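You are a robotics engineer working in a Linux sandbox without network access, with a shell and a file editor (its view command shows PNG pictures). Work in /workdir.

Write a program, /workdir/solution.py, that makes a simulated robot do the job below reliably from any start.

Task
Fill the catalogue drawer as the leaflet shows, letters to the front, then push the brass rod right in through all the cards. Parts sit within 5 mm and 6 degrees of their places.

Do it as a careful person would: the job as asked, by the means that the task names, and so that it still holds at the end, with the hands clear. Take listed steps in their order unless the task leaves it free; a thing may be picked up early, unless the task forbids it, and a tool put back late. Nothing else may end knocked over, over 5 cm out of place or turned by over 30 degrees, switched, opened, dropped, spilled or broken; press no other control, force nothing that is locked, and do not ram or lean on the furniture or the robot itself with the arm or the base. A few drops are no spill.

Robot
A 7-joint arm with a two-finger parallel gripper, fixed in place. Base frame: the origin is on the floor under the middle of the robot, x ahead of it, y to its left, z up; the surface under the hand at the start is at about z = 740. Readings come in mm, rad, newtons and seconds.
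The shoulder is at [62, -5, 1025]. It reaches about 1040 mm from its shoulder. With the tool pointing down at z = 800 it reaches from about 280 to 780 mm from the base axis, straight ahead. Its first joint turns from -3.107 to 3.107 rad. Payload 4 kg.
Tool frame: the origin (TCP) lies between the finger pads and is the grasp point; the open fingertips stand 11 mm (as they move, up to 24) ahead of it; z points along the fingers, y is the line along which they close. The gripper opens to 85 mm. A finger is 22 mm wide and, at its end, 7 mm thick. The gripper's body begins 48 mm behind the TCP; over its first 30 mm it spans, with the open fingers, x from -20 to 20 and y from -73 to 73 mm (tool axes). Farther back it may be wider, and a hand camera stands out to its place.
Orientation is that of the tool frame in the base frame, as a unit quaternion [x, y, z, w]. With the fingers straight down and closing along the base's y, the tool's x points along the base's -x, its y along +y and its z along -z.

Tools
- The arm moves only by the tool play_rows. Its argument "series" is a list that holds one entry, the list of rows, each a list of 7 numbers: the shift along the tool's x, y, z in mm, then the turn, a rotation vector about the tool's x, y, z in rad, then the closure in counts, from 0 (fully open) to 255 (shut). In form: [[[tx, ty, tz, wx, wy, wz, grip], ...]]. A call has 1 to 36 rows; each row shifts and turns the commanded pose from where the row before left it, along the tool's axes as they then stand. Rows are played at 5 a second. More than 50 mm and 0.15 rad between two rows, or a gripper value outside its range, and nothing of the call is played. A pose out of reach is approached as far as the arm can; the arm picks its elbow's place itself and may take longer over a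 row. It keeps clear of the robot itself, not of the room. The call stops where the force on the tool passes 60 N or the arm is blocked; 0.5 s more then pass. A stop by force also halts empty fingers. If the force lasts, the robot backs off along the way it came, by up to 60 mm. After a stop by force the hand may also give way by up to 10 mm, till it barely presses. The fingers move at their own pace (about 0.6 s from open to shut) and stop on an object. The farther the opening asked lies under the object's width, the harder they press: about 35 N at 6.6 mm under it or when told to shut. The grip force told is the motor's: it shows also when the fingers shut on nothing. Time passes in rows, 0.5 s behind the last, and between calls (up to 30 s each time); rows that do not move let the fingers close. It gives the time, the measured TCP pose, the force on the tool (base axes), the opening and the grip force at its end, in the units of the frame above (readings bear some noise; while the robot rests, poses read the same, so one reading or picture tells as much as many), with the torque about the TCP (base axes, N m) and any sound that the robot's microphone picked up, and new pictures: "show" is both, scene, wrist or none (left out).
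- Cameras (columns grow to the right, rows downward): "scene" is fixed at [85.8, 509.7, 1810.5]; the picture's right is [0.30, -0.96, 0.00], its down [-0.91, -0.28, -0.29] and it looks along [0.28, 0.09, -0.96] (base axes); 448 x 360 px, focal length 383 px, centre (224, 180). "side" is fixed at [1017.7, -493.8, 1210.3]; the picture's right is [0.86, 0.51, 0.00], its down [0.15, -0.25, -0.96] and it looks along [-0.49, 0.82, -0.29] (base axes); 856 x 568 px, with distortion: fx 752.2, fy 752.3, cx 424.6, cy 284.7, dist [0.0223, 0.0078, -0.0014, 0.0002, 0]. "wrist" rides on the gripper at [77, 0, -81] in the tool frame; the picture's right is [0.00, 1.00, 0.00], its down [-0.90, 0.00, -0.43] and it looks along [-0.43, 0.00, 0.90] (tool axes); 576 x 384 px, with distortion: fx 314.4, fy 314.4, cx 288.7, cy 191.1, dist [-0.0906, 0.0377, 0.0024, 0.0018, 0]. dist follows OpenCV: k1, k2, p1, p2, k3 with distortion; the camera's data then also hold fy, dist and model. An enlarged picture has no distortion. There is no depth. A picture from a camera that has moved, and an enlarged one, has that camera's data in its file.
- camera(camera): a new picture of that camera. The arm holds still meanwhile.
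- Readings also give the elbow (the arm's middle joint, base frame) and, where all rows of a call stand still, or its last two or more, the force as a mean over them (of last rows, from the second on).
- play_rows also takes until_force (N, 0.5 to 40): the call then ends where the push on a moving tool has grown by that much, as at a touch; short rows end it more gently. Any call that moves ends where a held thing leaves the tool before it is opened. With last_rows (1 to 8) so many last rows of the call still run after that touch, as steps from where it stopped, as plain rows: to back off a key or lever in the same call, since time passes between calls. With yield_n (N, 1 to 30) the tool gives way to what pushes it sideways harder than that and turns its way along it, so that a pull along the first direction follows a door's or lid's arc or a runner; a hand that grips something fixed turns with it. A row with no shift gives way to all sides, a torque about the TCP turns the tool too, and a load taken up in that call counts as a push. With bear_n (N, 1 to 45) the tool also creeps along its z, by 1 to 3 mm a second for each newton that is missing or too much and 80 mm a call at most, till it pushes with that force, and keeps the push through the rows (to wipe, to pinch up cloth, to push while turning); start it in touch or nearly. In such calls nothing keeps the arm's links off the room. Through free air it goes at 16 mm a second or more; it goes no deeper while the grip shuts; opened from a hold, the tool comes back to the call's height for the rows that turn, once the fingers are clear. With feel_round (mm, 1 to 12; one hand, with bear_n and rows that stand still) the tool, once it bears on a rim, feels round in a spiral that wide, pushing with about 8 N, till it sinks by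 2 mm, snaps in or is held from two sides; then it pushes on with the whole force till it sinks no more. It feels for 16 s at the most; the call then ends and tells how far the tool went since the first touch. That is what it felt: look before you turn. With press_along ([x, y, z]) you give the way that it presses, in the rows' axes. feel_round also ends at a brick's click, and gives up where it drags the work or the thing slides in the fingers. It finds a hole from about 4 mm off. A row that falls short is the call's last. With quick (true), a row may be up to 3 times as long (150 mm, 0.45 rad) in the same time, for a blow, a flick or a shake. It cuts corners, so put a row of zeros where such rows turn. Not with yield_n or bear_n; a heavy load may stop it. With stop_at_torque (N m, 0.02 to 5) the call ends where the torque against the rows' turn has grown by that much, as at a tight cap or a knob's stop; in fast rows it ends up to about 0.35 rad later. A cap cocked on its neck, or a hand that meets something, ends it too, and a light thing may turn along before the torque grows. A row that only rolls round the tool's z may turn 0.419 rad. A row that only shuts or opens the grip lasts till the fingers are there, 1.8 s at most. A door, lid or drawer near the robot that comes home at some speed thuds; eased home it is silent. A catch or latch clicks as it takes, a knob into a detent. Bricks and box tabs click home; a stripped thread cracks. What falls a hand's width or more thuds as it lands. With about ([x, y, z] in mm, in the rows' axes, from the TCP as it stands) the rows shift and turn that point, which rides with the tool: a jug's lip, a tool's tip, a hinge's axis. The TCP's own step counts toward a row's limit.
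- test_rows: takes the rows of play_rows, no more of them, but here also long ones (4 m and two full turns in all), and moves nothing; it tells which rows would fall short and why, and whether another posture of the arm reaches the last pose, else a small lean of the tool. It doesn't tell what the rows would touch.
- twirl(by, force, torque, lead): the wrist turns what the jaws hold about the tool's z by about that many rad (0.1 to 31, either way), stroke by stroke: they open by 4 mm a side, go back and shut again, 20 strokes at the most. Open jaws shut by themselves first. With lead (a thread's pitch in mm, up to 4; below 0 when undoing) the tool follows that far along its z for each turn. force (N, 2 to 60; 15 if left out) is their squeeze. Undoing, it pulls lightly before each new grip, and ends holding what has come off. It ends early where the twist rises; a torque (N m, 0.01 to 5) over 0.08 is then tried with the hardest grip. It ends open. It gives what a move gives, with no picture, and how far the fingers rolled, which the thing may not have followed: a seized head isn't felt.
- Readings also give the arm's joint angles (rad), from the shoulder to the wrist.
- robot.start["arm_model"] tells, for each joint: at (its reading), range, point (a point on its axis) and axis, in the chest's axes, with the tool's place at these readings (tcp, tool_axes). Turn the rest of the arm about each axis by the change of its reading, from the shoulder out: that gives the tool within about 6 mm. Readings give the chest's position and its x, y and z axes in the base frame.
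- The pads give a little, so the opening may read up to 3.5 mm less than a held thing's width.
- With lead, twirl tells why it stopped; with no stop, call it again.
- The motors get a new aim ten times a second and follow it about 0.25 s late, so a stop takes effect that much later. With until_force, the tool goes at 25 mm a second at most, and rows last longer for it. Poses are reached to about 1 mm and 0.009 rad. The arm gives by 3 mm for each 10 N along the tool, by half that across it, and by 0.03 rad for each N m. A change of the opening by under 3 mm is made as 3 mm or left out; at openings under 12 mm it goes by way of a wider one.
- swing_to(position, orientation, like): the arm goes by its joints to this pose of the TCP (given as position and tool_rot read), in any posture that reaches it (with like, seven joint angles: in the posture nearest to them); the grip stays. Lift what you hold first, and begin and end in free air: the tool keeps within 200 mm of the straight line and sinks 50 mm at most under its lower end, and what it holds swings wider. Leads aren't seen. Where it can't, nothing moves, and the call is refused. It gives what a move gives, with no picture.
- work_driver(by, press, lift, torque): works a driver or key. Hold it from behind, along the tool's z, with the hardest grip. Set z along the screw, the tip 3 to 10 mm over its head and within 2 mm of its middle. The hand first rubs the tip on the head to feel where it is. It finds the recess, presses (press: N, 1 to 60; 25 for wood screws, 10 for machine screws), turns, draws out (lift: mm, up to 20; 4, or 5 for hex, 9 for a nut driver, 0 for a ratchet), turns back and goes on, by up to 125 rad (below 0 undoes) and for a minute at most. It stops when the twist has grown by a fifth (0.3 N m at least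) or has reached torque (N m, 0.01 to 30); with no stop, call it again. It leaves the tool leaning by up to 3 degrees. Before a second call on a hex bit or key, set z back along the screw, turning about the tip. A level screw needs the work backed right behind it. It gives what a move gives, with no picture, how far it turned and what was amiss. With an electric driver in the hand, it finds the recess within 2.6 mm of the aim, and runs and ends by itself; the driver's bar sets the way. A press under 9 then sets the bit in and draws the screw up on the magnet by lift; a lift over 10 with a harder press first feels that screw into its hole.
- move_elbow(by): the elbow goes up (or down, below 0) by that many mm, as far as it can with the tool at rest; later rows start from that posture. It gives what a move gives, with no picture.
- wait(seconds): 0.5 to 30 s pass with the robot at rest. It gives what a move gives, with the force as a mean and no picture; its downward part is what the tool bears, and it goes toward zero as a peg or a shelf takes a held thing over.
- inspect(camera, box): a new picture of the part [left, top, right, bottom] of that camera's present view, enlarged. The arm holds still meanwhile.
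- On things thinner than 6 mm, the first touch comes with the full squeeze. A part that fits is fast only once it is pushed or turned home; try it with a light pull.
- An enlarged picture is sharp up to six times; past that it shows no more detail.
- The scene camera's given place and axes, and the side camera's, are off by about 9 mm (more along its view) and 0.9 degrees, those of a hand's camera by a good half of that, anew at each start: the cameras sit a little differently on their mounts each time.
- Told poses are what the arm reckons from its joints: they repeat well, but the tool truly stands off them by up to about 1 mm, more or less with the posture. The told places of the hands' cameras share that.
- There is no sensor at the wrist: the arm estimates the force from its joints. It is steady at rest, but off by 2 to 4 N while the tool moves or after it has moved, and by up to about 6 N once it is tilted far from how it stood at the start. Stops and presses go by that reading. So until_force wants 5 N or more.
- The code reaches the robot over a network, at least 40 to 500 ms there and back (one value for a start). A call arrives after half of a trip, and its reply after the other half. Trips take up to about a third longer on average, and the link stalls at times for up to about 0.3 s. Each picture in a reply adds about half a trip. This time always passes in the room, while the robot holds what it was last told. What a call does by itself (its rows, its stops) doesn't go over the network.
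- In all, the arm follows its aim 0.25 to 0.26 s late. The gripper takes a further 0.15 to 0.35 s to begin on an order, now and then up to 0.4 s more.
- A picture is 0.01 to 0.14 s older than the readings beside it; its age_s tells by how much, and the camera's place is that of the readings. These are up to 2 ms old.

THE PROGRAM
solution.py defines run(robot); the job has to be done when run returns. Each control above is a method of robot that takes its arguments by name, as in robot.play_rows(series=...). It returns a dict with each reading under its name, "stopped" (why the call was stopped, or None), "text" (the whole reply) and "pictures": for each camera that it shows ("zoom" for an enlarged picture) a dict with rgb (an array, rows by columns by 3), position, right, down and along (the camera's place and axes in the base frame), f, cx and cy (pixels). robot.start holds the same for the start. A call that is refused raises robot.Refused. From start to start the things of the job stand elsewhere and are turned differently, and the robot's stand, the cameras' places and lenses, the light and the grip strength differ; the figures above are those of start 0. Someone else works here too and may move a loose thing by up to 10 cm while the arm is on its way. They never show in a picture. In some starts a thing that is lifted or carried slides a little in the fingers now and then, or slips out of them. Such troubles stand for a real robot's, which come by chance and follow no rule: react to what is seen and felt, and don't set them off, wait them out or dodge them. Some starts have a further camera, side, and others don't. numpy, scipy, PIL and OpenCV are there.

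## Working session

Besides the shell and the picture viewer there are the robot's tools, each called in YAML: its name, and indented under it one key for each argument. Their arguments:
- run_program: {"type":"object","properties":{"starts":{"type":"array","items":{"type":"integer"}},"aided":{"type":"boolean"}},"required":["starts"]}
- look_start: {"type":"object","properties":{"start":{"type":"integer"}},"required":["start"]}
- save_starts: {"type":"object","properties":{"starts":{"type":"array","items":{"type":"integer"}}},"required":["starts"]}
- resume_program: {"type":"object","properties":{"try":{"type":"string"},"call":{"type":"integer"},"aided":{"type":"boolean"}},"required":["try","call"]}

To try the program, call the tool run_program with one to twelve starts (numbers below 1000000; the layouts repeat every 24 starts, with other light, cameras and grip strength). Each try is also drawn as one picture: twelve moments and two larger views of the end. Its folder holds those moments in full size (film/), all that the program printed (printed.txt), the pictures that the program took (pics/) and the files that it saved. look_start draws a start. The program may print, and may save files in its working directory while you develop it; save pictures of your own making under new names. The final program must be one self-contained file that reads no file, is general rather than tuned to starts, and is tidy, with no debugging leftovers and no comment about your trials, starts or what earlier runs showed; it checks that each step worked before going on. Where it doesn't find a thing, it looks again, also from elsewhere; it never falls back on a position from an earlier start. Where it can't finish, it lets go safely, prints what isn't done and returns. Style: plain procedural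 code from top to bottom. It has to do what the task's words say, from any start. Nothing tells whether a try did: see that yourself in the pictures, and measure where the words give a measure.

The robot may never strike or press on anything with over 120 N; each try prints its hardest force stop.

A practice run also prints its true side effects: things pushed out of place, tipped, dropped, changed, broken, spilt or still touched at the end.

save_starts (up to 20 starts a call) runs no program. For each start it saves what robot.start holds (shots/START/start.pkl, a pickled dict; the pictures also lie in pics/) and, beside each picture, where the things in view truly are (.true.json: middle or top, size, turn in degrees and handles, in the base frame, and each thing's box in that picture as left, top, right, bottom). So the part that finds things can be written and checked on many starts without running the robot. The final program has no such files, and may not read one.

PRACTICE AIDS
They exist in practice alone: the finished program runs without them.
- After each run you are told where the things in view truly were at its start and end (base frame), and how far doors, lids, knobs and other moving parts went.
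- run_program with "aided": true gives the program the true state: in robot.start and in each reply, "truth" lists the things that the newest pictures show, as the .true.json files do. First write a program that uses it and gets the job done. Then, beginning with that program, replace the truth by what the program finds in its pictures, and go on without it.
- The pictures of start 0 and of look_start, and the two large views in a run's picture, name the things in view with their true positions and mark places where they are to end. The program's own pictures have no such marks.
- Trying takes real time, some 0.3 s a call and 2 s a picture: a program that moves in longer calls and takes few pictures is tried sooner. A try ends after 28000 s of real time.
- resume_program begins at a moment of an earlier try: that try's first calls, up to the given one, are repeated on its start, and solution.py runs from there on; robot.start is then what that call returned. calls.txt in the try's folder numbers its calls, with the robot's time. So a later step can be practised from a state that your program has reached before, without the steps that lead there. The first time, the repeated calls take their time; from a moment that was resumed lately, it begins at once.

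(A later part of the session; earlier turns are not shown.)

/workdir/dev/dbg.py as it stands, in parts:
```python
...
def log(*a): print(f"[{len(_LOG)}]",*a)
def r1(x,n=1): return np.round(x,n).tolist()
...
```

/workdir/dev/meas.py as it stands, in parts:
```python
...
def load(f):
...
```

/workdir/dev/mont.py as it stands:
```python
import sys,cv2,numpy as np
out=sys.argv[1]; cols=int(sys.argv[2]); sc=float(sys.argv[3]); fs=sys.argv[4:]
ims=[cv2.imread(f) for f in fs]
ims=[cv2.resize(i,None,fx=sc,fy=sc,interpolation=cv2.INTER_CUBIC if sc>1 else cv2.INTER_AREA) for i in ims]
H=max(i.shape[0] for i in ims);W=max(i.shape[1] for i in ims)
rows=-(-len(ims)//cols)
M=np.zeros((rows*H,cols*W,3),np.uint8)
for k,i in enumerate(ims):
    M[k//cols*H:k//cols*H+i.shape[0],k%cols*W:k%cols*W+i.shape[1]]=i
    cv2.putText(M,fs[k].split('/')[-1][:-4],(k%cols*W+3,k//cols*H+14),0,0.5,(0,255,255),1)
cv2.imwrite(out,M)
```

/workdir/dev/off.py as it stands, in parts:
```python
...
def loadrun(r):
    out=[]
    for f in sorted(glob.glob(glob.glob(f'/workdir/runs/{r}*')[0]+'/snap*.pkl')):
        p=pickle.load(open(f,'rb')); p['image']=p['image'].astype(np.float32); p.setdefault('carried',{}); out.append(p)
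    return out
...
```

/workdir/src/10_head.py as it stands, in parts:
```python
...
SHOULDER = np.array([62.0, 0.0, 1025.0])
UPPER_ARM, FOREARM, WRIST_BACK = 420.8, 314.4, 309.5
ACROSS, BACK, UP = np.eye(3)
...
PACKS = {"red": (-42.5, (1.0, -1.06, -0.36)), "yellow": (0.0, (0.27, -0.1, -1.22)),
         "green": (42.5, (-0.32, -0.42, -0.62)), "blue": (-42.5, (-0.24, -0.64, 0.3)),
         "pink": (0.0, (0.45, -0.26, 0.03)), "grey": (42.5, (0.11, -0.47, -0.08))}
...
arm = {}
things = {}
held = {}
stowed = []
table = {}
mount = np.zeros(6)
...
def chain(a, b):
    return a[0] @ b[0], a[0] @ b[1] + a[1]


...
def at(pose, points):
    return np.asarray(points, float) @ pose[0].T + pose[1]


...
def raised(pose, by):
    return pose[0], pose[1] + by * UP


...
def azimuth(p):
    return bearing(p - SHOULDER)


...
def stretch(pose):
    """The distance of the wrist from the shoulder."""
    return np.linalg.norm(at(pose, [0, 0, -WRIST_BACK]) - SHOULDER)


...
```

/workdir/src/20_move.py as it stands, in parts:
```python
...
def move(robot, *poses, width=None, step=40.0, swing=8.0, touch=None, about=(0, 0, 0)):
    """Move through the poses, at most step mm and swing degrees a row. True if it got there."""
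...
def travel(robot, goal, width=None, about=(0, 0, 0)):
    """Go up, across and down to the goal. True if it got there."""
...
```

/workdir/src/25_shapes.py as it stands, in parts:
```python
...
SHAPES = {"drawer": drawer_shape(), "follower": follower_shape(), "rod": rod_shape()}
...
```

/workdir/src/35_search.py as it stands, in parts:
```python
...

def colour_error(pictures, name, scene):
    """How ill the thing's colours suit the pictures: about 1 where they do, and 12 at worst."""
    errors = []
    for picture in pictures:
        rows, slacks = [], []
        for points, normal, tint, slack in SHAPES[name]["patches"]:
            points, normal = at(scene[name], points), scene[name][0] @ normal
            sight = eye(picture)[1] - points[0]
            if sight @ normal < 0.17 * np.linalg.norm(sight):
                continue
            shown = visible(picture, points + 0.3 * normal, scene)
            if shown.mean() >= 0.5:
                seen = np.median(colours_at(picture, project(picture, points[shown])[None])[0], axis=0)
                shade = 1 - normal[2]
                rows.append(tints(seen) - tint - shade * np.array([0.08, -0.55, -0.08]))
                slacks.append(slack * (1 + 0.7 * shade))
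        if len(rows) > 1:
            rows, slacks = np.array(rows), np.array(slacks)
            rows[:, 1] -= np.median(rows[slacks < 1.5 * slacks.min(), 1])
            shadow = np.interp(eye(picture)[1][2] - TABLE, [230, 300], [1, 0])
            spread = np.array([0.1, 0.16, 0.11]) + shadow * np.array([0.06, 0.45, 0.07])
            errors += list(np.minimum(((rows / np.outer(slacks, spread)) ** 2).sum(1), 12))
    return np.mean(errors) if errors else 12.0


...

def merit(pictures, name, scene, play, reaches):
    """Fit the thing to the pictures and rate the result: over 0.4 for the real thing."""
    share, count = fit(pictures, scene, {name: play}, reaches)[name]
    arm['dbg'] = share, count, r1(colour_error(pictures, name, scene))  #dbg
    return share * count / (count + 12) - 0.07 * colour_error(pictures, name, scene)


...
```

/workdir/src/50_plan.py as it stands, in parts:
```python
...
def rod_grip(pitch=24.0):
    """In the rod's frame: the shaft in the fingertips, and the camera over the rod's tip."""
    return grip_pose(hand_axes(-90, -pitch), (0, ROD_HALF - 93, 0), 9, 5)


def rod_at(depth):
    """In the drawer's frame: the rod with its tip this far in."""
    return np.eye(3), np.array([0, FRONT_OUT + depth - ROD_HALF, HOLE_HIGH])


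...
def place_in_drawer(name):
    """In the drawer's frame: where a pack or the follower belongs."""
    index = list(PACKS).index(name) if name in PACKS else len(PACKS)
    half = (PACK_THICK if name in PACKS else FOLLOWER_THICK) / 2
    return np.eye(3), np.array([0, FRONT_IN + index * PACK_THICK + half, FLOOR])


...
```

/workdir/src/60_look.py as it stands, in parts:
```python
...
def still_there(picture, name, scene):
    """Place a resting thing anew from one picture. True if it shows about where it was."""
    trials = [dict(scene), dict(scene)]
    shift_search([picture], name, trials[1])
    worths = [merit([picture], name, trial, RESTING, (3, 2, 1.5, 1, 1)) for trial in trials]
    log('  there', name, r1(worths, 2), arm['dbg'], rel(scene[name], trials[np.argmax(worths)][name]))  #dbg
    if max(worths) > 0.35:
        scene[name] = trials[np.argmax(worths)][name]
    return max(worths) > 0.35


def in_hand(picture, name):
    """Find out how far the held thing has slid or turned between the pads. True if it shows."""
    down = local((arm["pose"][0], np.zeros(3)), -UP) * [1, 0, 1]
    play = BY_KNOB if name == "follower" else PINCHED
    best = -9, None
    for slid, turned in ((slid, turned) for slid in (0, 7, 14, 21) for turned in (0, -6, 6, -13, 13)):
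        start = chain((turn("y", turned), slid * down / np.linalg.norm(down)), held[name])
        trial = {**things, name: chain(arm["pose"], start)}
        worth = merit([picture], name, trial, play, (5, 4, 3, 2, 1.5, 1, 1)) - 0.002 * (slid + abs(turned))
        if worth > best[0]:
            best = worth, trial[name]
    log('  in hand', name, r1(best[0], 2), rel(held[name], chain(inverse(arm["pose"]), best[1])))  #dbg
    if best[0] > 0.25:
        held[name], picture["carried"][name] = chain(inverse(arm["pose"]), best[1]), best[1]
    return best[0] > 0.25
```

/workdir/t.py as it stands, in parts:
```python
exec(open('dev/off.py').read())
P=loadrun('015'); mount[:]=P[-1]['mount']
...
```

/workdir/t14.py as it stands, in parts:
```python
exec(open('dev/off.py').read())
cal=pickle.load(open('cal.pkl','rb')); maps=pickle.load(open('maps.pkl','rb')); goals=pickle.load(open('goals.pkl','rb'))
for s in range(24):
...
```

run_program:
  starts: [5]
  aided: true

```text
start 5: the program ran to its end; ended at 89 s after 34 calls; force stops 0; side effects: none; picture: runs/016_start5/film.png
truly, at the start (base frame, mm): catalogue drawer middle [461.0, 462.0, 789.0], turned -38.0 degrees; red card pack middle [507.0, 208.0, 797.0], turned -42.0 degrees; yellow card pack middle [132.0, 485.0, 797.0], turned -57.0 degrees; green card pack middle [557.0, 264.0, 797.0], turned -42.0 degrees; blue card pack middle [258.0, 566.0, 797.0], turned -57.0 degrees; pink card pack middle [457.0, 151.0, 797.0], turned -42.0 degrees; grey card pack middle [195.0, 526.0, 797.0], turned -57.0 degrees; follower block middle [110.0, 728.0, 790.0], turned 79.0 degrees; brass rod middle [628.0, 154.0, 768.0], turned -42.0 degrees; card and rod board middle [537.0, 181.0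, 756.0], turned -42.0 degrees
truly, at the end (base frame, mm): catalogue drawer middle [461.0, 462.0, 789.0], turned -38.0 degrees; red card pack middle [507.0, 208.0, 797.0], turned -42.0 degrees; yellow card pack middle [132.0, 485.0, 797.0], turned -57.0 degrees; green card pack middle [557.0, 264.0, 797.0], turned -42.0 degrees; blue card pack middle [258.0, 566.0, 797.0], turned -57.0 degrees; pink card pack middle [457.0, 151.0, 797.0], turned -42.0 degrees; grey card pack middle [195.0, 526.0, 797.0], turned -57.0 degrees; follower block middle [110.0, 728.0, 790.0], turned 79.0 degrees; brass rod middle [628.0, 154.0, 768.0], turned -42.0 degrees; catalogue leaflet middle [618.0, 667.0, 873.0], turned -37.0 degrees; card and rod board middle [537.0, 181.0, 756.0], turned -42.0 degrees; card board middle [173.0, 559.0, 755.0], turned -57.0 degrees
[5] calibrated [-6.0, -0.1, 11.1] [10.3, 15.2, 0.1] 6
[5]  stock red [(0.7, [507.0, 208.0, 752.0], -42.0), (0.47, [133.0, 484.0, 752.0], -57.0)]
[5]  stock yellow [(0.67, [133.0, 484.0, 752.0], -57.0), (0.36, [134.0, 485.0, 752.0], 123.0)]
[5]  stock green [(0.63, [557.0, 264.0, 752.0], -41.0), (0.36, [196.0, 525.0, 752.0], -57.0)]
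[5]  stock blue [(0.78, [258.0, 566.0, 752.0], -57.0), (0.51, [196.0, 525.0, 752.0], -57.0)]
[5]  stock pink [(0.65, [458.0, 151.0, 752.0], -42.0), (0.59, [458.0, 152.0, 752.0], 138.0)]
[5]  stock grey [(0.77, [196.0, 525.0, 752.0], -57.0), (0.51, [196.0, 526.0, 752.0], 123.0)]
[5]  stock follower [(0.8, [111.0, 727.0, 740.0], 79.0), (0.8, [111.0, 727.0, 740.0], -101.0)]
[5] drawer margins -26.2 19.9 568.0
[5] drawer grip [-67.5, -15.0, 44.3] [0.0, 0.0, -1.0] lift 10.0
[6]   there drawer [0.84, 0.84] (0.94, 243, 0.8) ([-0.0, 0.4, -0.0], [0.0, -0.0, 0.0])
[7]   there drawer [0.01, 0.01] (0.94, 114, 12.0) ([-0.2, 0.2, 0.0], [0.0, -0.0, -0.1])
[8]   there drawer [0.7, 0.7] (0.88, 320, 2.1) ([0.1, -0.7, -0.0], [0.0, -0.0, -0.1])
[8] drawer margins -25.8 19.9 568.0
[8] drawer grip [-67.5, -15.0, 44.3] [0.0, 0.0, -1.0] lift 10.0
[9]   there drawer [0.83, 0.83] (0.94, 243, 0.9) ([-0.2, 0.7, -0.0], [-0.0, -0.0, 0.1])
[10]   there drawer [-0.05, -0.05] (0.88, 108, 12.0) ([0.0, 0.2, 0.0], [0.0, -0.0, -0.0])
[11]   there drawer [0.69, 0.69] (0.87, 312, 2.2) ([0.3, -0.5, -0.0], [-0.0, -0.0, -0.1])
[11] drawer margins -26.1 19.9 568.0
[11] drawer grip [-67.5, -15.0, 44.3] [0.0, 0.0, -1.0] lift 10.0
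[12]   there drawer [0.84, 0.84] (0.95, 245, 0.9) ([-0.2, 0.6, -0.0], [0.0, -0.0, 0.1])
[13]   there drawer [-0.06, -0.06] (0.87, 107, 12.0) ([0.0, 0.3, 0.0], [0.0, -0.0, -0.0])
[14]   there drawer [0.69, 0.69] (0.87, 315, 2.2) ([0.0, -0.7, -0.0], [0.0, -0.0, -0.1])
[14] drawer margins -26.0 19.9 568.0
[14] drawer grip [-67.5, -15.0, 44.3] [0.0, 0.0, -1.0] lift 10.0
[15]   there drawer [0.84, 0.84] (0.95, 245, 0.9) ([0.0, 0.6, -0.0], [0.0, -0.0, 0.1])
[16]   there drawer [-0.06, -0.06] (0.87, 106, 12.0) ([0.1, 0.2, 0.0], [0.0, -0.0, 0.0])
[17]   there drawer [0.71, 0.71] (0.88, 317, 2.0) ([0.2, -0.6, -0.0], [0.0, -0.0, -0.1])
Not done: the drawer could not be brought within reach
```

```bash
cd /workdir; python - <<'E'
from dev.sub import *
sub('35_search.py','def colour_error(pictures, name, scene):','def colour_error(pictures, name, scene, unseen=12.0):')
sub('35_search.py','if errors else 12.0','if errors else unseen')
sub('35_search.py','def merit(pictures, name, scene, play, reaches):','def merit(pictures, name, scene, play, reaches, unseen=12.0):')
sub('35_search.py','- 0.07 * colour_error(pictures, name, scene)','- 0.07 * colour_error(pictures, name, scene, unseen)')
sub('35_search.py','r1(colour_error(pictures, name, scene))','r1(colour_error(pictures, name, scene, unseen))')
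sub('60_look.py','RESTING, (3, 2, 1.5, 1, 1)) for trial','RESTING, (3, 2, 1.5, 1, 1), 1) for trial')
sub('60_look.py','play, (5, 4, 3, 2, 1.5, 1, 1)) - 0.002','play, (5, 4, 3, 2, 1.5, 1, 1), 1) - 0.002')
E
./mk dev/dbg.py && echo ok
```

```text
ok
```

run_program:
  starts: [5]
  aided: true

```text
start 5: the program ran to its end; ended at 492 s after 225 calls; force stops 0; side effects: none; picture: runs/017_start5/film.png
truly, at the start (base frame, mm): catalogue drawer middle [461.0, 462.0, 789.0], turned -38.0 degrees; red card pack middle [507.0, 208.0, 797.0], turned -42.0 degrees; yellow card pack middle [132.0, 485.0, 797.0], turned -57.0 degrees; green card pack middle [557.0, 264.0, 797.0], turned -42.0 degrees; blue card pack middle [258.0, 566.0, 797.0], turned -57.0 degrees; pink card pack middle [457.0, 151.0, 797.0], turned -42.0 degrees; grey card pack middle [195.0, 526.0, 797.0], turned -57.0 degrees; follower block middle [110.0, 728.0, 790.0], turned 79.0 degrees; brass rod middle [628.0, 154.0, 768.0], turned -42.0 degrees; card and rod board middle [537.0, 181.0, 756.0], turned -42.0 degrees
truly, at the end (base frame, mm): catalogue drawer middle [443.0, 424.0, 789.0], turned -63.0 degrees; red card pack middle [381.0, 393.0, 793.0], turned -63.0 degrees; yellow card pack middle [400.0, 403.0, 793.0], turned -63.0 degrees; green card pack middle [420.0, 413.0, 793.0], turned -63.0 degrees; blue card pack middle [440.0, 423.0, 793.0], turned -63.0 degrees; pink card pack middle [460.0, 432.0, 793.0], turned -63.0 degrees; grey card pack middle [479.0, 442.0, 793.0], turned -63.0 degrees; follower block middle [503.0, 455.0, 798.0], turned -63.0 degrees; brass rod middle [261.0, 327.0, 742.0], turned -63.0 degrees; card and rod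 board middle [537.0, 181.0, 756.0], turned -42.0 degrees; card board middle [173.0, 559.0, 755.0], turned -57.0 degrees; catalogue leaflet middle [618.0, 667.0, 873.0], turned -37.0 degrees
, (0.37, [763.0, 608.0, 768.0])]
[48]   near rod False [(0.66, [628.0, 155.0, 768.0], -41.0), (0.42, [645.0, 176.0, 768.0], -42.0), (0.28, [506.0, 30.0, 756.0], 45.0)]
[49]   there rod [0.58, 0.57] (0.73, 68, 0.7) ([-0.2, 0.4, -0.0], [-0.0, 0.0, -0.1])
[50]   there rod [0.74, 0.71] (0.91, 60, 0.8) ([0.4, -1.9, -0.0], [0.0, 0.0, -0.1])
[50]   took rod 4.8 ([-0.1, -0.3, 0.1], [0.0, 0.1, 0.2])
4.8
[50]    move short None ([38.9, 27.8, -30.1], [0.7, -0.2, -2.0]) [-0.1, 1.2, -0.1] [1.89, 1.52, 2.35, 2.31, 1.81, -1.85, -2.17]
[50]    move short None ([25.1, 9.4, -36.9], [0.1, -0.2, -0.5]) [0.3, -0.1, -1.0] [1.89, 1.61, 2.46, 2.3, 1.83, -2.0, -2.25]
[51]   there drawer [0.8, 0.8] (0.98, 100, 1) ([-0.6, -0.2, -0.0], [0.0, -0.0, 0.1])
[51]    move short None ([34.5, 6.4, -65.7], [0.1, -0.2, -0.4]) [0.1, -0.5, -0.7] [1.9, 1.8, 2.41, 2.39, 1.68, -2.05, -2.3]
[52]   there drawer [0.62, 0.63] (1.0, 28, 1) ([0.7, 0.6, 0.0], [0.0, 0.0, -1.5])
[53]    move short stopped in row 8: the force on the tool changed by as much as was asked; the commanded pose now lies on the row's line, as far along as the tool got ([-35.9, 8.2, -79.0], [0.6, 0.2, -1.3]) [0.5, 0.8, -2.4] [1.9, 1.83, 2.33, 2.37, 1.58, -2.0, -2.36]
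[53] rod in False [ 0.5  0.8 -2.4]
[54]   there drawer [0.64, 0.6] (0.95, 29, 1) ([-0.5, 3.0, 0.0], [-0.0, -0.0, -0.1])
[55]    move short None ([51.7, 4.5, -79.9], [0.6, 8.8, -0.6]) [-0.4, 1.1, 0.1] [1.9, 1.58, 2.43, 2.23, 1.9, -2.05, -2.3]
[55]    move short None ([49.8, 4.6, -79.9], [0.2, 8.3, -0.7]) [-0.3, 0.9, 0.4] [1.9, 1.58, 2.43, 2.22, 1.91, -2.05, -2.3]
[56]    move short None ([53.8, 4.6, -123.0], [0.5, 7.6, -0.6]) [0.0, 0.5, 0.2] [1.9, 1.59, 2.41, 2.23, 1.9, -2.05, -2.29]
[56]    move short stopped in row 1: the arm was blocked (arm near the robot's body); the commanded pose is now the measured one ([9.3, 4.5, -129.3], [0.5, 7.6, -0.6]) [-0.1, 0.5, 0.2] [1.9, 1.59, 2.41, 2.23, 1.9, -2.05, -2.3]
[56] pushed 100 False [-0.1  0.5  0.2]
[57]   there drawer [0.4, 0.38] (0.91, 12, 1) ([0.5, 0.3, 0.0], [-0.0, -0.0, 0.1])
[57] pushed 150 True [-1.3  1.   1.4]
[58]   there drawer [0.3, 0.21] (0.85, 6, 1) ([-0.9, -0.7, -0.0], [-0.0, -0.0, 1.2])
[58] pushed 180 True [-0.1  0.4 -0.4]
[59]   there drawer [0.37, 0.37] (0.93, 11, 1) ([-2.0, -0.9, -0.0], [0.0, -0.0, 1.2])
[59] pushed 189 True [-0.3  0.7 -0.2]
[60]   there drawer [0.13, 0.13] (0.8, 4, 1) ([-0.0, 1.8, -0.0], [-0.0, -0.0, 0.1])
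[62]   there drawer [0.56, 0.56] (0.83, 38, 1) ([0.7, 0.2, -0.0], [-0.0, 0.0, 0.1])
```

```bash
cd /workdir; cut -c1-170 runs/017*/printed.txt | sed -n 9,200p
```

```text
[5] drawer margins -26.2 19.9 568.0
[5] drawer grip [-67.5, -15.0, 44.3] [0.0, 0.0, -1.0] lift 10.0
[6]   there drawer [0.84, 0.84] (0.95, 245, 0.9) ([-0.1, 0.3, 0.0], [-0.0, -0.0, 0.1])
[7]   there drawer [0.77, 0.77] (0.93, 111, 1) ([0.1, 0.0, 0.0], [0.0, -0.0, -0.1])
[7]   took drawer 8.1 ([0.2, 0.4, -0.1], [0.1, -0.1, -0.0])
[8]   there drawer [0.73, 0.73] (0.87, 298, 1.5) ([-0.1, -0.9, -0.0], [-0.0, -0.0, -0.0])
[8] drawer margins 19.6 19.9 568.0
[8] STOW red
[8]   grip red cost 0.0 0.1 0.1 open 50 lean 0.0 rest None
[9]   there red [0.77, 0.77] (0.92, 99, 0.7) ([0.3, -0.1, -0.0], [-0.0, -0.0, 0.5])
[10]   there red [0.77, 0.77] (0.93, 94, 0.8) ([0.1, -0.1, -0.0], [0.0, -0.0, -0.0])
[10]   took red 21.5 ([-0.2, -0.4, 0.5], [-0.1, -0.2, 0.1])
[11]   in hand red 0.53 ([0.8, 0.5, -0.5], [-0.5, -0.3, -0.6])
[11]   there drawer [0.6, 0.6] (0.77, 231, 1.9) ([-0.2, 0.3, -0.0], [-0.0, 0.0, 0.1])
[11]   lowered red True ([-0.5, -32.6, 7.3], [0.0, 0.1, -0.1]) [0.0, -0.6, 0.6]
[12]   there drawer [0.77, 0.77] (0.84, 158, 0.2) ([-1.1, 0.1, -0.0], [-0.0, -0.0, -0.1])
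[12]   there red [0.8, 0.8] (0.92, 174, 0.9) ([-0.8, 0.4, -0.0], [-0.0, -0.0, 0.5])
[12]   stands red True ([-0.8, 36.4, -0.0], [-0.0, -0.0, 0.5])
[13]   there drawer [0.76, 0.76] (0.85, 179, 0.5) ([-0.0, -0.6, -0.0], [0.0, -0.0, 0.0])
[13]   there red [0.79, 0.79] (0.92, 174, 1.0) ([-0.5, -0.5, -0.0], [-0.0, -0.0, -0.2])
[13]   stands red True ([-0.5, -0.5, -0.0], [-0.0, -0.0, -0.2])
[13] STOW yellow
[13]   grip yellow cost 0.0 0.0 0.0 open 50 lean 0.0 rest None
[14]   there yellow [0.66, 0.66] (0.8, 87, 0.6) ([0.2, 0.3, -0.0], [-0.0, -0.0, 0.1])
[15]   there yellow [0.73, 0.73] (0.88, 90, 0.7) ([0.2, -0.0, -0.0], [-0.0, -0.0, -0.1])
[15]   took yellow 21.5 ([0.3, 0.3, 0.6], [0.1, 0.1, 0.1])
[16]   in hand yellow 0.57 ([0.6, -0.0, 0.3], [-0.2, -0.2, 0.0])
[16]   there drawer [0.68, 0.68] (0.83, 223, 1.5) ([-0.0, 0.3, -0.0], [-0.0, 0.0, 0.1])
[16]   lowered yellow True ([-0.5, -28.2, 11.1], [0.1, 0.1, -0.0]) [0.2, -2.0, 4.8]
[17]   there drawer [0.77, 0.77] (0.84, 172, 0.2) ([0.3, 0.1, -0.0], [-0.0, -0.0, -0.0])
[17]   there yellow [0.79, 0.79] (0.9, 169, 0.7) ([-1.0, 1.8, -0.0], [-0.0, -0.0, -0.0])
[17]   stands yellow True ([-1.0, 19.8, -0.0], [-0.0, -0.0, -0.0])
[18]   there drawer [0.78, 0.78] (0.85, 156, 0.2) ([0.1, -0.0, -0.0], [0.0, -0.0, 0.2])
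[18]   there yellow [0.78, 0.78] (0.89, 168, 0.7) ([-1.1, -0.6, -0.0], [-0.0, -0.0, -0.2])
[18]   stands yellow True ([-1.1, -0.6, -0.0], [-0.0, -0.0, -0.2])
[18] STOW green
[18]   grip green cost 0.0 0.1 0.1 open 50 lean 0.0 rest None
[19]   there green [0.69, 0.69] (0.92, 98, 1.8) ([0.7, -0.2, -0.0], [-0.0, -0.0, -0.1])
[20]   there green [0.66, 0.66] (0.9, 90, 1.9) ([-0.2, -0.0, -0.0], [-0.0, -0.0, -0.0])
[20]   took green 21.5 ([-0.2, -0.7, -0.2], [0.1, 0.1, 0.0])
[21]   in hand green 0.49 ([0.2, 0.6, -0.7], [-0.3, -0.7, -0.6])
[21]   there drawer [0.79, 0.79] (0.87, 226, 0.6) ([-0.1, 0.1, -0.0], [0.0, 0.0, -0.2])
[21]   lowered green True ([0.2, -6.4, 8.3], [0.3, -0.2, 0.0]) [-0.2, 0.4, -2.8]
[22]   there drawer [0.79, 0.79] (0.87, 171, 0.4) ([0.4, -0.5, -0.0], [-0.0, -0.0, 0.1])
[22]   there green [0.75, 0.75] (0.92, 173, 1.6) ([-0.9, 2.0, -0.0], [-0.0, -0.0, 0.3])
[22]   stands green True ([-0.9, 20.0, -0.0], [-0.0, -0.0, 0.3])
[23]   there drawer [0.78, 0.78] (0.85, 167, 0.2) ([0.0, 0.4, -0.0], [-0.0, -0.0, -0.0])
[23]   there green [0.7, 0.7] (0.87, 164, 1.6) ([-0.9, -0.5, -0.0], [-0.0, -0.0, -0.2])
[23]   stands green True ([-0.9, -0.5, -0.0], [-0.0, -0.0, -0.2])
[23] STOW blue
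[23]   grip blue cost 0.0 0.1 0.1 open 50 lean 0.0 rest None
[24]   there blue [0.73, 0.72] (0.89, 97, 1.1) ([-0.1, 1.0, -0.0], [0.0, -0.0, -0.3])
[25]   there blue [0.72, 0.72] (0.96, 97, 1.9) ([0.3, -0.2, -0.0], [0.0, -0.0, 0.2])
[25]   took blue 21.5 ([-0.1, 0.4, 0.2], [0.1, 0.1, 0.2])
[26]   in hand blue 0.53 ([-0.2, 0.4, 0.2], [-0.7, -0.1, -0.3])
[26]   there drawer [0.74, 0.74] (0.86, 213, 1.1) ([0.1, 0.2, 0.0], [0.0, 0.0, -0.1])
[26]   lowered blue True ([-0.2, 15.8, 13.0], [-0.3, 0.2, -0.2]) [-0.2, -1.3, 5.2]
[27]   there drawer [0.67, 0.67] (0.81, 124, 1) ([1.2, -0.2, -0.0], [0.0, -0.0, -0.1])
[27]   there blue [0.73, 0.73] (0.92, 173, 1.9) ([-0.7, 1.9, -0.0], [-0.0, -0.0, 0.2])
[27]   stands blue True ([-0.7, 19.9, -0.0], [-0.0, -0.0, 0.2])
[28]   there drawer [0.73, 0.73] (0.86, 166, 1) ([-0.1, -0.0, -0.0], [-0.0, -0.0, -0.1])
[28]   there blue [0.71, 0.71] (0.91, 172, 2.0) ([-0.5, -0.5, -0.0], [-0.0, -0.0, -0.1])
[28]   stands blue True ([-0.5, -0.5, -0.0], [-0.0, -0.0, -0.1])
[28] STOW pink
[28]   grip pink cost 0.0 0.0 0.0 open 50 lean 0.0 rest None
[29]   there pink [0.68, 0.67] (0.81, 87, 0.5) ([-0.7, 0.2, -0.0], [-0.0, -0.0, 0.7])
[30]   there pink [0.69, 0.69] (0.82, 84, 0.4) ([0.1, -0.1, -0.0], [-0.0, -0.0, -0.3])
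[30]   took pink 21.5 ([-0.1, 0.1, 0.3], [-0.0, 0.0, 0.2])
[31]   in hand pink 0.54 ([0.2, 0.2, 0.7], [-0.4, -0.3, -0.2])
[31]   there drawer [0.69, 0.69] (0.84, 197, 1.4) ([0.6, 0.1, -0.0], [0.0, 0.0, -0.3])
[31]   lowered pink True ([-0.2, 37.8, 7.9], [0.0, -0.3, -0.0]) [-0.3, 0.5, -1.5]
[32]   there drawer [0.6, 0.6] (0.76, 108, 1.2) ([-0.5, -0.1, -0.0], [-0.0, -0.0, 0.3])
[32]   there pink [0.62, 0.62] (0.74, 140, 0.9) ([-0.1, 1.3, -0.0], [0.0, -0.0, -0.1])
[32]   stands pink True ([-0.1, 19.3, -0.0], [0.0, -0.0, -0.1])
[33]   there drawer [0.66, 0.66] (0.8, 126, 1) ([0.3, 0.1, -0.0], [-0.0, 0.0, 0.2])
[33]   there pink [0.69, 0.69] (0.82, 155, 1.0) ([-0.0, -0.3, -0.0], [-0.0, -0.0, -0.5])
[33]   stands pink True ([-0.0, -0.3, -0.0], [-0.0, -0.0, -0.5])
[33] STOW grey
[33]   grip grey cost 0.0 0.1 0.1 open 50 lean 0.0 rest None
[34]   there grey [0.67, 0.67] (0.78, 83, 0.2) ([0.4, 0.5, -0.0], [-0.0, -0.0, 0.1])
[35]   there grey [0.69, 0.69] (0.82, 83, 0.4) ([-0.3, -0.3, -0.0], [-0.0, -0.0, -0.1])
[35]   took grey 21.5 ([-0.3, 0.2, -0.0], [0.1, -0.1, -0.1])
[36]   in hand grey 0.51 ([0.1, 0.4, -0.7], [-0.1, -0.3, -0.4])
[36]   there drawer [0.63, 0.46] (0.64, 104, 1.6) ([0.1, 0.5, -0.0], [0.0, 0.0, -0.6])
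[36]   lowered grey True ([-0.1, 58.4, 7.7], [0.0, 0.2, -0.2]) [0.4, -0.3, -0.3]
[37]   there drawer [0.74, 0.74] (0.92, 93, 1) ([0.5, 0.0, -0.0], [-0.0, 0.0, 0.1])
[37]   there grey [0.68, 0.68] (0.81, 153, 1.0) ([-0.2, 0.4, -0.0], [0.0, -0.0, -0.1])
[37]   stands grey True ([-0.2, 18.4, -0.0], [0.0, -0.0, -0.1])
[38]   there drawer [0.63, 0.63] (0.78, 102, 1) ([0.1, -0.5, -0.0], [-0.0, 0.0, 0.0])
[38]   there grey [0.73, 0.73] (0.87, 164, 1.1) ([0.0, 1.5, -0.0], [-0.0, -0.0, -0.1])
[38]   stands grey True ([0.0, 1.5, -0.0], [-0.0, -0.0, -0.1])
[38] STOW follower
[38]   grip follower cost 0.3 0.2 0.2 open 45 lean 10.0 rest None
[39]   there follower [0.73, 0.73] (0.84, 97, 0.3) ([0.5, -0.1, -0.0], [0.0, 0.0, 0.2])
[40]   there follower [0.7, 0.7] (0.84, 76, 0.4) ([0.2, 0.3, -0.0], [0.0, 0.0, 0.0])
[40]   took follower 21.5 ([0.2, 0.1, 0.8], [-0.0, -0.1, 0.0])
[41]   in hand follower 0.6 ([-1.5, 1.1, -1.1], [1.2, 0.2, -0.0])
[41]   there drawer [0.68, 0.68] (0.82, 121, 1) ([-0.5, -0.1, -0.0], [-0.0, -0.0, -0.1])
[41]   lowered follower True ([-0.3, 67.0, 6.8], [-0.1, 0.2, -0.2]) [-1.1, -1.3, 0.1]
[42]   there drawer [0.57, 0.57] (0.76, 62, 1) ([0.3, 0.2, -0.0], [-0.0, 0.0, -0.2])
[42]   there follower [0.65, 0.65] (0.83, 64, 0.7) ([-0.3, 0.7, -0.0], [0.0, 0.0, -0.1])
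[42]   stands follower True ([-0.3, 1.0, -0.0], [0.0, 0.0, -0.1])
[45]   wide rod False [(0.47, [629.0, 153.0, 768.0]), (0.47, [64.0, 513.0, 756.0]), (0.37, [763.0, 608.0, 768.0])]
[48]   near rod False [(0.66, [628.0, 155.0, 768.0], -41.0), (0.42, [645.0, 176.0, 768.0], -42.0), (0.28, [506.0, 30.0, 756.0], 45.0)]
[49]   there rod [0.58, 0.57] (0.73, 68, 0.7) ([-0.2, 0.4, -0.0], [-0.0, 0.0, -0.1])
[50]   there rod [0.74, 0.71] (0.91, 60, 0.8) ([0.4, -1.9, -0.0], [0.0, 0.0, -0.1])
[50]   took rod 4.8 ([-0.1, -0.3, 0.1], [0.0, 0.1, 0.2])
4.8
[50]    move short None ([38.9, 27.8, -30.1], [0.7, -0.2, -2.0]) [-0.1, 1.2, -0.1] [1.89, 1.52, 2.35, 2.31, 1.81, -1.85, -2.17]
[50]    move short None ([25.1, 9.4, -36.9], [0.1, -0.2, -0.5]) [0.3, -0.1, -1.0] [1.89, 1.61, 2.46, 2.3, 1.83, -2.0, -2.25]
[51]   there drawer [0.8, 0.8] (0.98, 100, 1) ([-0.6, -0.2, -0.0], [0.0, -0.0, 0.1])
[51]    move short None ([34.5, 6.4, -65.7], [0.1, -0.2, -0.4]) [0.1, -0.5, -0.7] [1.9, 1.8, 2.41, 2.39, 1.68, -2.05, -2.3]
[52]   there drawer [0.62, 0.63] (1.0, 28, 1) ([0.7, 0.6, 0.0], [0.0, 0.0, -1.5])
[53]    move short stopped in row 8: the force on the tool changed by as much as was asked; the commanded pose now lies on the row's line, as far along as the tool got ([
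[53] rod in False [ 0.5  0.8 -2.4]
[54]   there drawer [0.64, 0.6] (0.95, 29, 1) ([-0.5, 3.0, 0.0], [-0.0, -0.0, -0.1])
[55]    move short None ([51.7, 4.5, -79.9], [0.6, 8.8, -0.6]) [-0.4, 1.1, 0.1] [1.9, 1.58, 2.43, 2.23, 1.9, -2.05, -2.3]
[55]    move short None ([49.8, 4.6, -79.9], [0.2, 8.3, -0.7]) [-0.3, 0.9, 0.4] [1.9, 1.58, 2.43, 2.22, 1.91, -2.05, -2.3]
[56]    move short None ([53.8, 4.6, -123.0], [0.5, 7.6, -0.6]) [0.0, 0.5, 0.2] [1.9, 1.59, 2.41, 2.23, 1.9, -2.05, -2.29]
[56]    move short stopped in row 1: the arm was blocked (arm near the robot's body); the commanded pose is now the measured one ([9.3, 4.5, -129.3], [0.5, 7.6, -0.6]) [-
[56] pushed 100 False [-0.1  0.5  0.2]
[57]   there drawer [0.4, 0.38] (0.91, 12, 1) ([0.5, 0.3, 0.0], [-0.0, -0.0, 0.1])
[57] pushed 150 True [-1.3  1.   1.4]
[58]   there drawer [0.3, 0.21] (0.85, 6, 1) ([-0.9, -0.7, -0.0], [-0.0, -0.0, 1.2])
[58] pushed 180 True [-0.1  0.4 -0.4]
[59]   there drawer [0.37, 0.37] (0.93, 11, 1) ([-2.0, -0.9, -0.0], [0.0, -0.0, 1.2])
[59] pushed 189 True [-0.3  0.7 -0.2]
[60]   there drawer [0.13, 0.13] (0.8, 4, 1) ([-0.0, 1.8, -0.0], [-0.0, -0.0, 0.1])
[62]   there drawer [0.56, 0.56] (0.83, 38, 1) ([0.7, 0.2, -0.0], [-0.0, 0.0, 0.1])
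```

View /workdir/runs/017_start5/film.png

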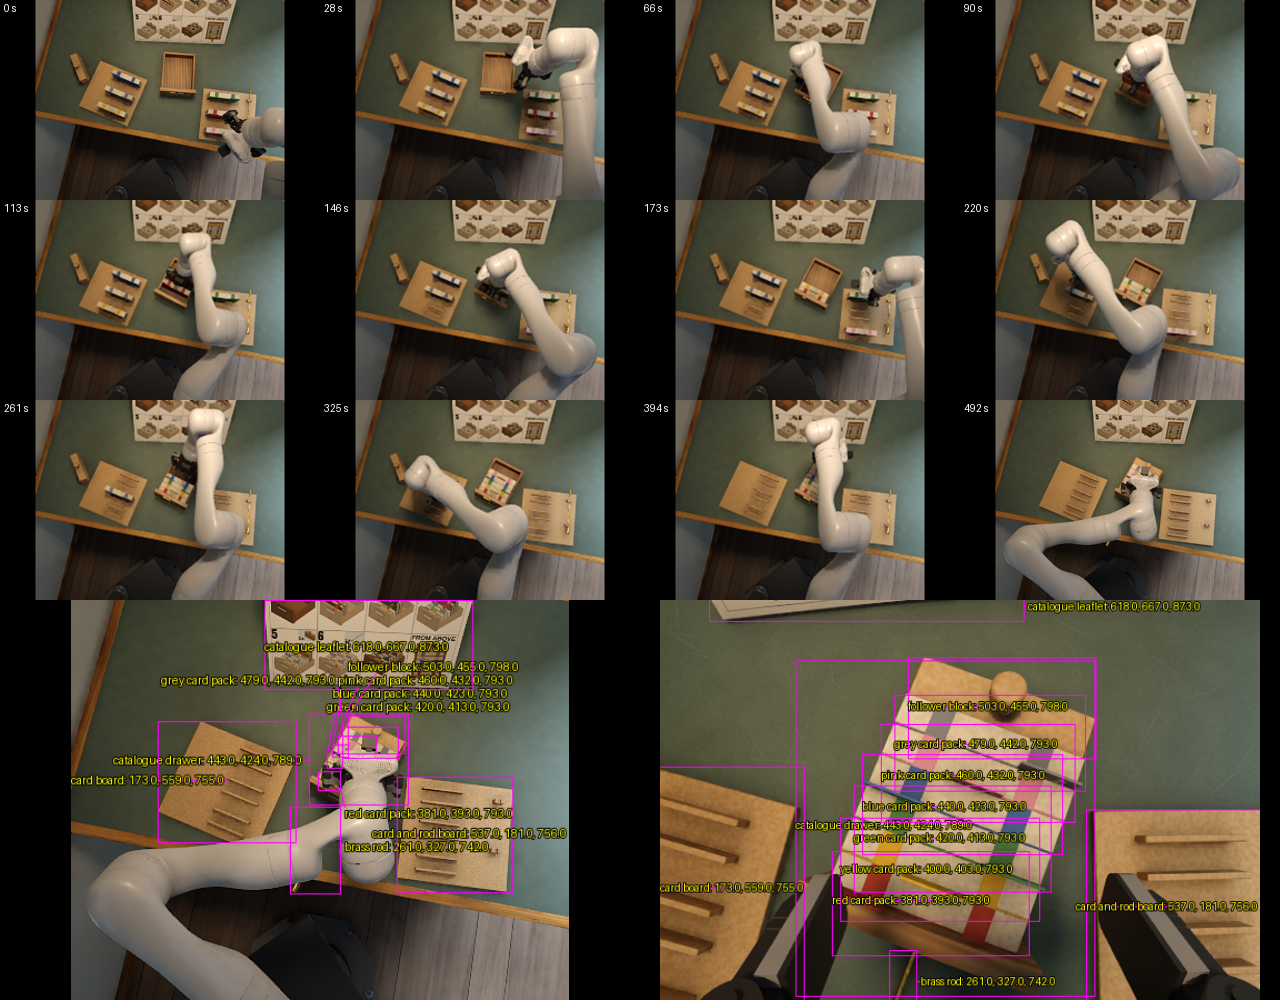

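```bash
cd /workdir; sed -n 180,215p runs/017*/calls.txt | tr '\n' ';'; python - <<'E'
import json,glob
print(sorted(glob.glob('/workdir/runs/017*/pics/*'))[-45:][::2])
print(open(sorted(glob.glob('/workdir/runs/017*/pics/*.json'))[-1]).read()[:600])
E
python dev/mont.py pics/a.png 2 0.9 runs/017*/ov*rod_high.png runs/017*/ov*rod_low.png runs/017*/ov*follower_hover.png runs/017*/ov*follower_in.png
```

```text
180 407.5 s play_rows;181 407.8 s inspect;182 410.6 s play_rows;183 410.9 s inspect;184 422.4 s play_rows;185 422.7 s inspect;186 427.0 s play_rows;187 427.3 s inspect;188 432.6 s play_rows;189 432.9 s inspect;190 439.0 s play_rows;191 439.3 s inspect;192 441.1 s play_rows;193 441.4 s inspect;194 442.6 s play_rows;195 445.3 s play_rows;196 447.1 s play_rows;197 448.5 s play_rows;198 455.1 s play_rows;199 456.9 s play_rows;200 457.2 s inspect;201 459.2 s play_rows;202 459.6 s inspect;203 460.1 s inspect;204 460.6 s inspect;205 463.3 s play_rows;206 463.6 s inspect;207 465.4 s play_rows;208 466.8 s play_rows;209 467.1 s inspect;210 468.7 s play_rows;211 469.9 s play_rows;212 470.2 s inspect;213 471.6 s play_rows;214 472.6 s play_rows;215 472.9 s inspect;['/workdir/runs/017_start5/pics/205_zoom.png', '/workdir/runs/017_start5/pics/212_zoom.png', '/workdir/runs/017_start5/pics/214_zoom.png', '/workdir/runs/017_start5/pics/216_zoom.png', '/workdir/runs/017_start5/pics/218_zoom.png', '/workdir/runs/017_start5/pics/221_zoom.png', '/workdir/runs/017_start5/pics/223_zoom.png', '/workdir/runs/017_start5/pics/225_zoom.png', '/workdir/runs/017_start5/pics/227_zoom.png', '/workdir/runs/017_start5/pics/229_zoom.png', '/workdir/runs/017_start5/pics/237_zoom.png', '/workdir/runs/017_start5/pics/239_zoom.png', '/workdir/runs/017_start5/pics/240_zoom.png', '/workdir/runs/017_start5/pics/241_zoom.png',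 '/workdir/runs/017_start5/pics/243_zoom.png', '/workdir/runs/017_start5/pics/246_zoom.png', '/workdir/runs/017_start5/pics/250_zoom.png', '/workdir/runs/017_start5/pics/253_zoom.png', '/workdir/runs/017_start5/pics/255_zoom.png', '/workdir/runs/017_start5/pics/257_zoom.png', '/workdir/runs/017_start5/pics/259_zoom.png', '/workdir/runs/017_start5/pics/261_zoom.png', '/workdir/runs/017_start5/pics/263_zoom.png']
{"position": [427.8, 408.3, 1039.5], "right": [0.7417, -0.6707, 0.0006], "down": [-0.668, -0.7388, -0.0887], "along": [0.0599, 0.0654, -0.9961], "f": 296.6, "cx": 290.4, "cy": 192.6, "age_s": 0.044}
```

View /workdir/pics/a.png

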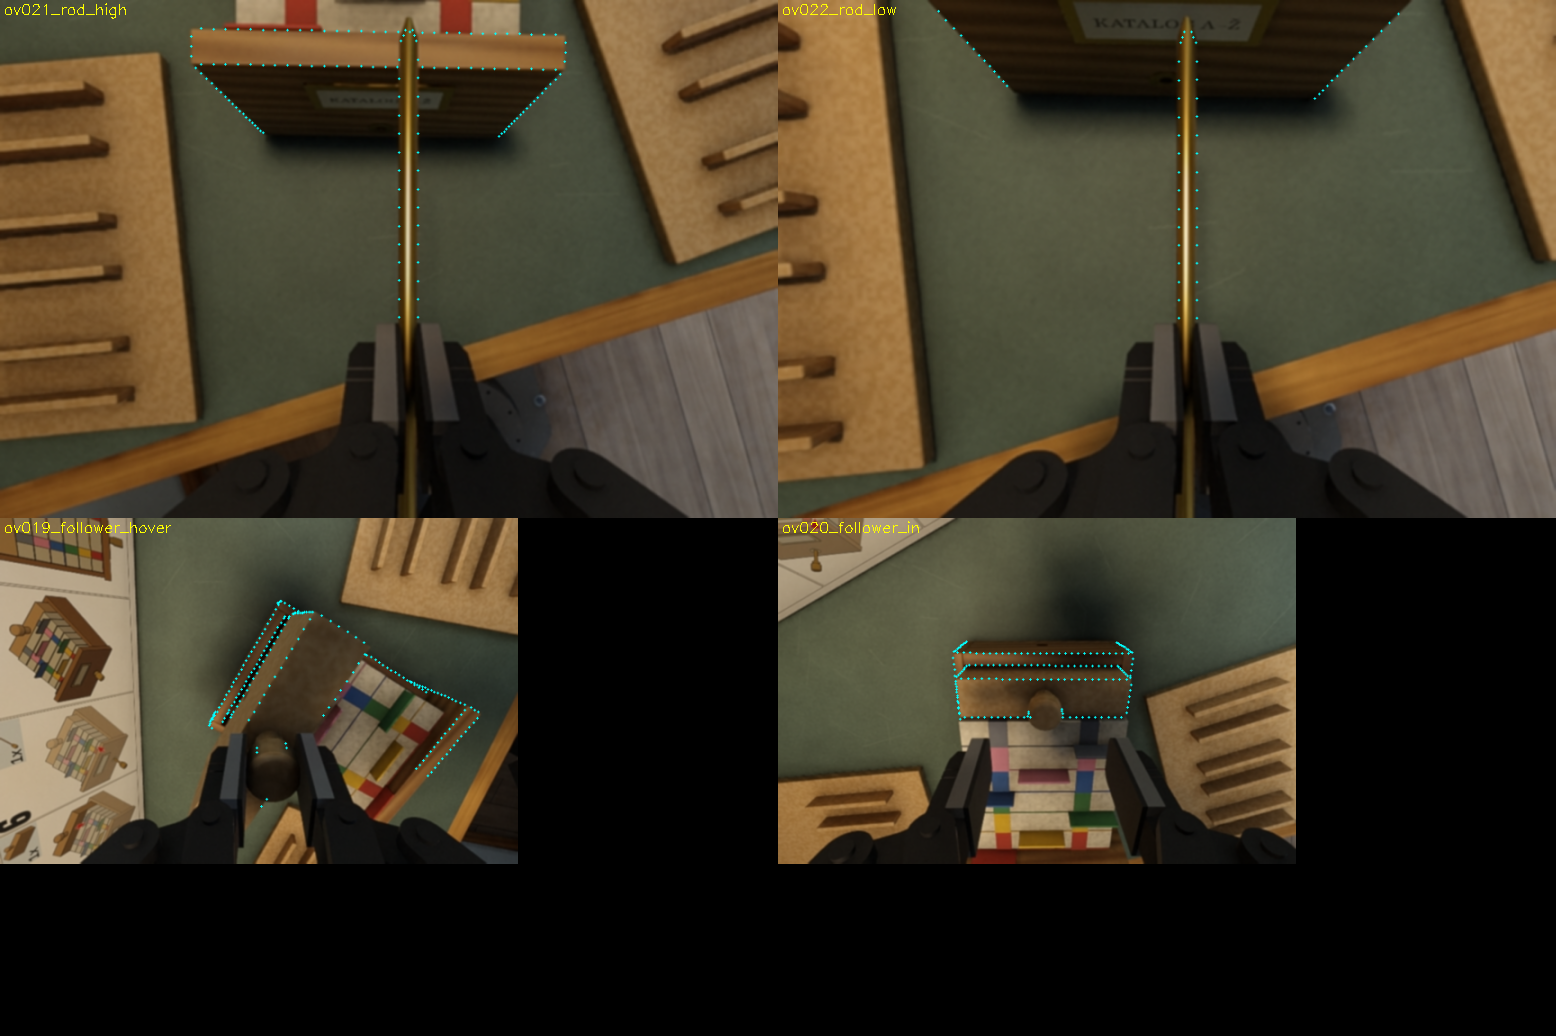

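```bash
cd /workdir; cat >> dev/dbg.py <<'E'
def swivel(reply):
    w=at(arm['pose'],[0,0,-WRIST_BACK])-SHOULDER; e=np.array(reply['elbow'])-SHOULDER; u=w/np.linalg.norm(w); e=e-u*(e@u); up=UP-u*u[2]
    return round(float(np.degrees(np.arctan2(np.cross(up,e)@u,up@e))))
_note0=note; _CALLS=[0]; _TRACE=[]
def note(reply):
    _note0(reply); _TRACE.append(f"{reply['time']:.1f} sw {swivel(reply)} st {stretch(arm['pose']):.0f} q {r1(reply['joint angles'],2)} p {r1(arm['pose'][1],0)} w {reply['width']} F {r1(arm['force'])} {reply['stopped'] or ''} {reply.get('sound') or ''}")
    open('trace.txt','a').write(_TRACE[-1]+'\n'); arm['reply']={k:v for k,v in reply.items() if k not in('pictures','truth')}; return reply
def save_state(tag):
    _pk.dump(dict(things=things,mount=mount,table=table,stowed=stowed,boxes=SHAPES['drawer']['boxes'],arm=arm,held=held),open(f'state_{tag}.pkl','wb')); log('STATE',tag,'time',arm['reply']['time'])
def load_state(robot,blob):
    import base64,zlib
    s=_pk.loads(zlib.decompress(base64.b64decode(blob))); things.update(s['things']); mount[:]=s['mount']; table.update(s['table']); stowed[:]=s['stowed']; SHAPES['drawer']['boxes']=s['boxes']; arm.update(s['arm']); held.update(s['held'])
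E
cat > mkr <<'E'
#!/bin/bash
# ./mkr RUN TAG devfile : embeds runs/RUN*/state_TAG.pkl as STATE
cd /workdir
python - <<P
import glob,zlib,base64
b=open(glob.glob('runs/$1*/state_$2.pkl')[0],'rb').read()
open('dev/_state.py','w').write('STATE='+repr(base64.b64encode(zlib.compress(b,9)))+'\n')
P
./mk dev/dbg.py dev/_state.py $3
E
chmod +x mkr
python - <<'E'
exec(open('dev/off.py').read())
P=loadrun('017'); p=P[42]
boxes=SHAPES['drawer']['boxes']
for n in [*PACKS,'follower']:
    o=place_in_drawer(n)[1].repeat(2); boxes+=[tuple(b+o) for b in SHAPES[n]['boxes']]
maps=pickle.load(open('maps.pkl','rb')); t=dict(maps[5]); t['bearing']=azimuth(p['things']['drawer'][1])
print(p['by'],list(p['things']),t.keys())
th=dict(p['things']); th['rod']=P[49]['things']['rod']
pickle.dump(dict(things=th,mount=p['mount'],table=t,stowed=[*PACKS,'follower'],boxes=boxes,arm=dict(grip=0.,frame=(576,384),focal=296.6),held={}),open('runs/017_start5/state_rod.pkl','wb'))
E
sed -n 170,180p runs/017*/calls.txt | tr '\n' ';'
cat > dev/e5.py <<'E'
def run(robot):
    load_state(robot,STATE); note(robot.start); print(robot.start['text'][:900])
    D=things['drawer']
    for pitch in (0,8,16,20,24,28):
        pose=chain(D,chain(rod_at(-15),rod_grip(pitch)))
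        ok=travel(robot,raised(pose,60),width=20); ok2=move(robot,pose); print(pitch,ok,ok2,round(stretch(pose)),_TRACE[-1])
    print(robot.start.keys())
    print(robot.start.get('arm_model'))
E
./mkr 017 rod dev/e5.py
```

```text
look_at ['drawer'] dict_keys(['free', 'clutter', 'relief', 'bearing'])
170 385.1 s play_rows;171 385.4 s inspect;172 387.4 s play_rows;173 393.6 s play_rows;174 395.0 s play_rows;175 396.4 s play_rows;176 399.4 s play_rows;177 399.7 s inspect;178 404.4 s play_rows;179 404.7 s inspect;180 407.5 s play_rows;
```

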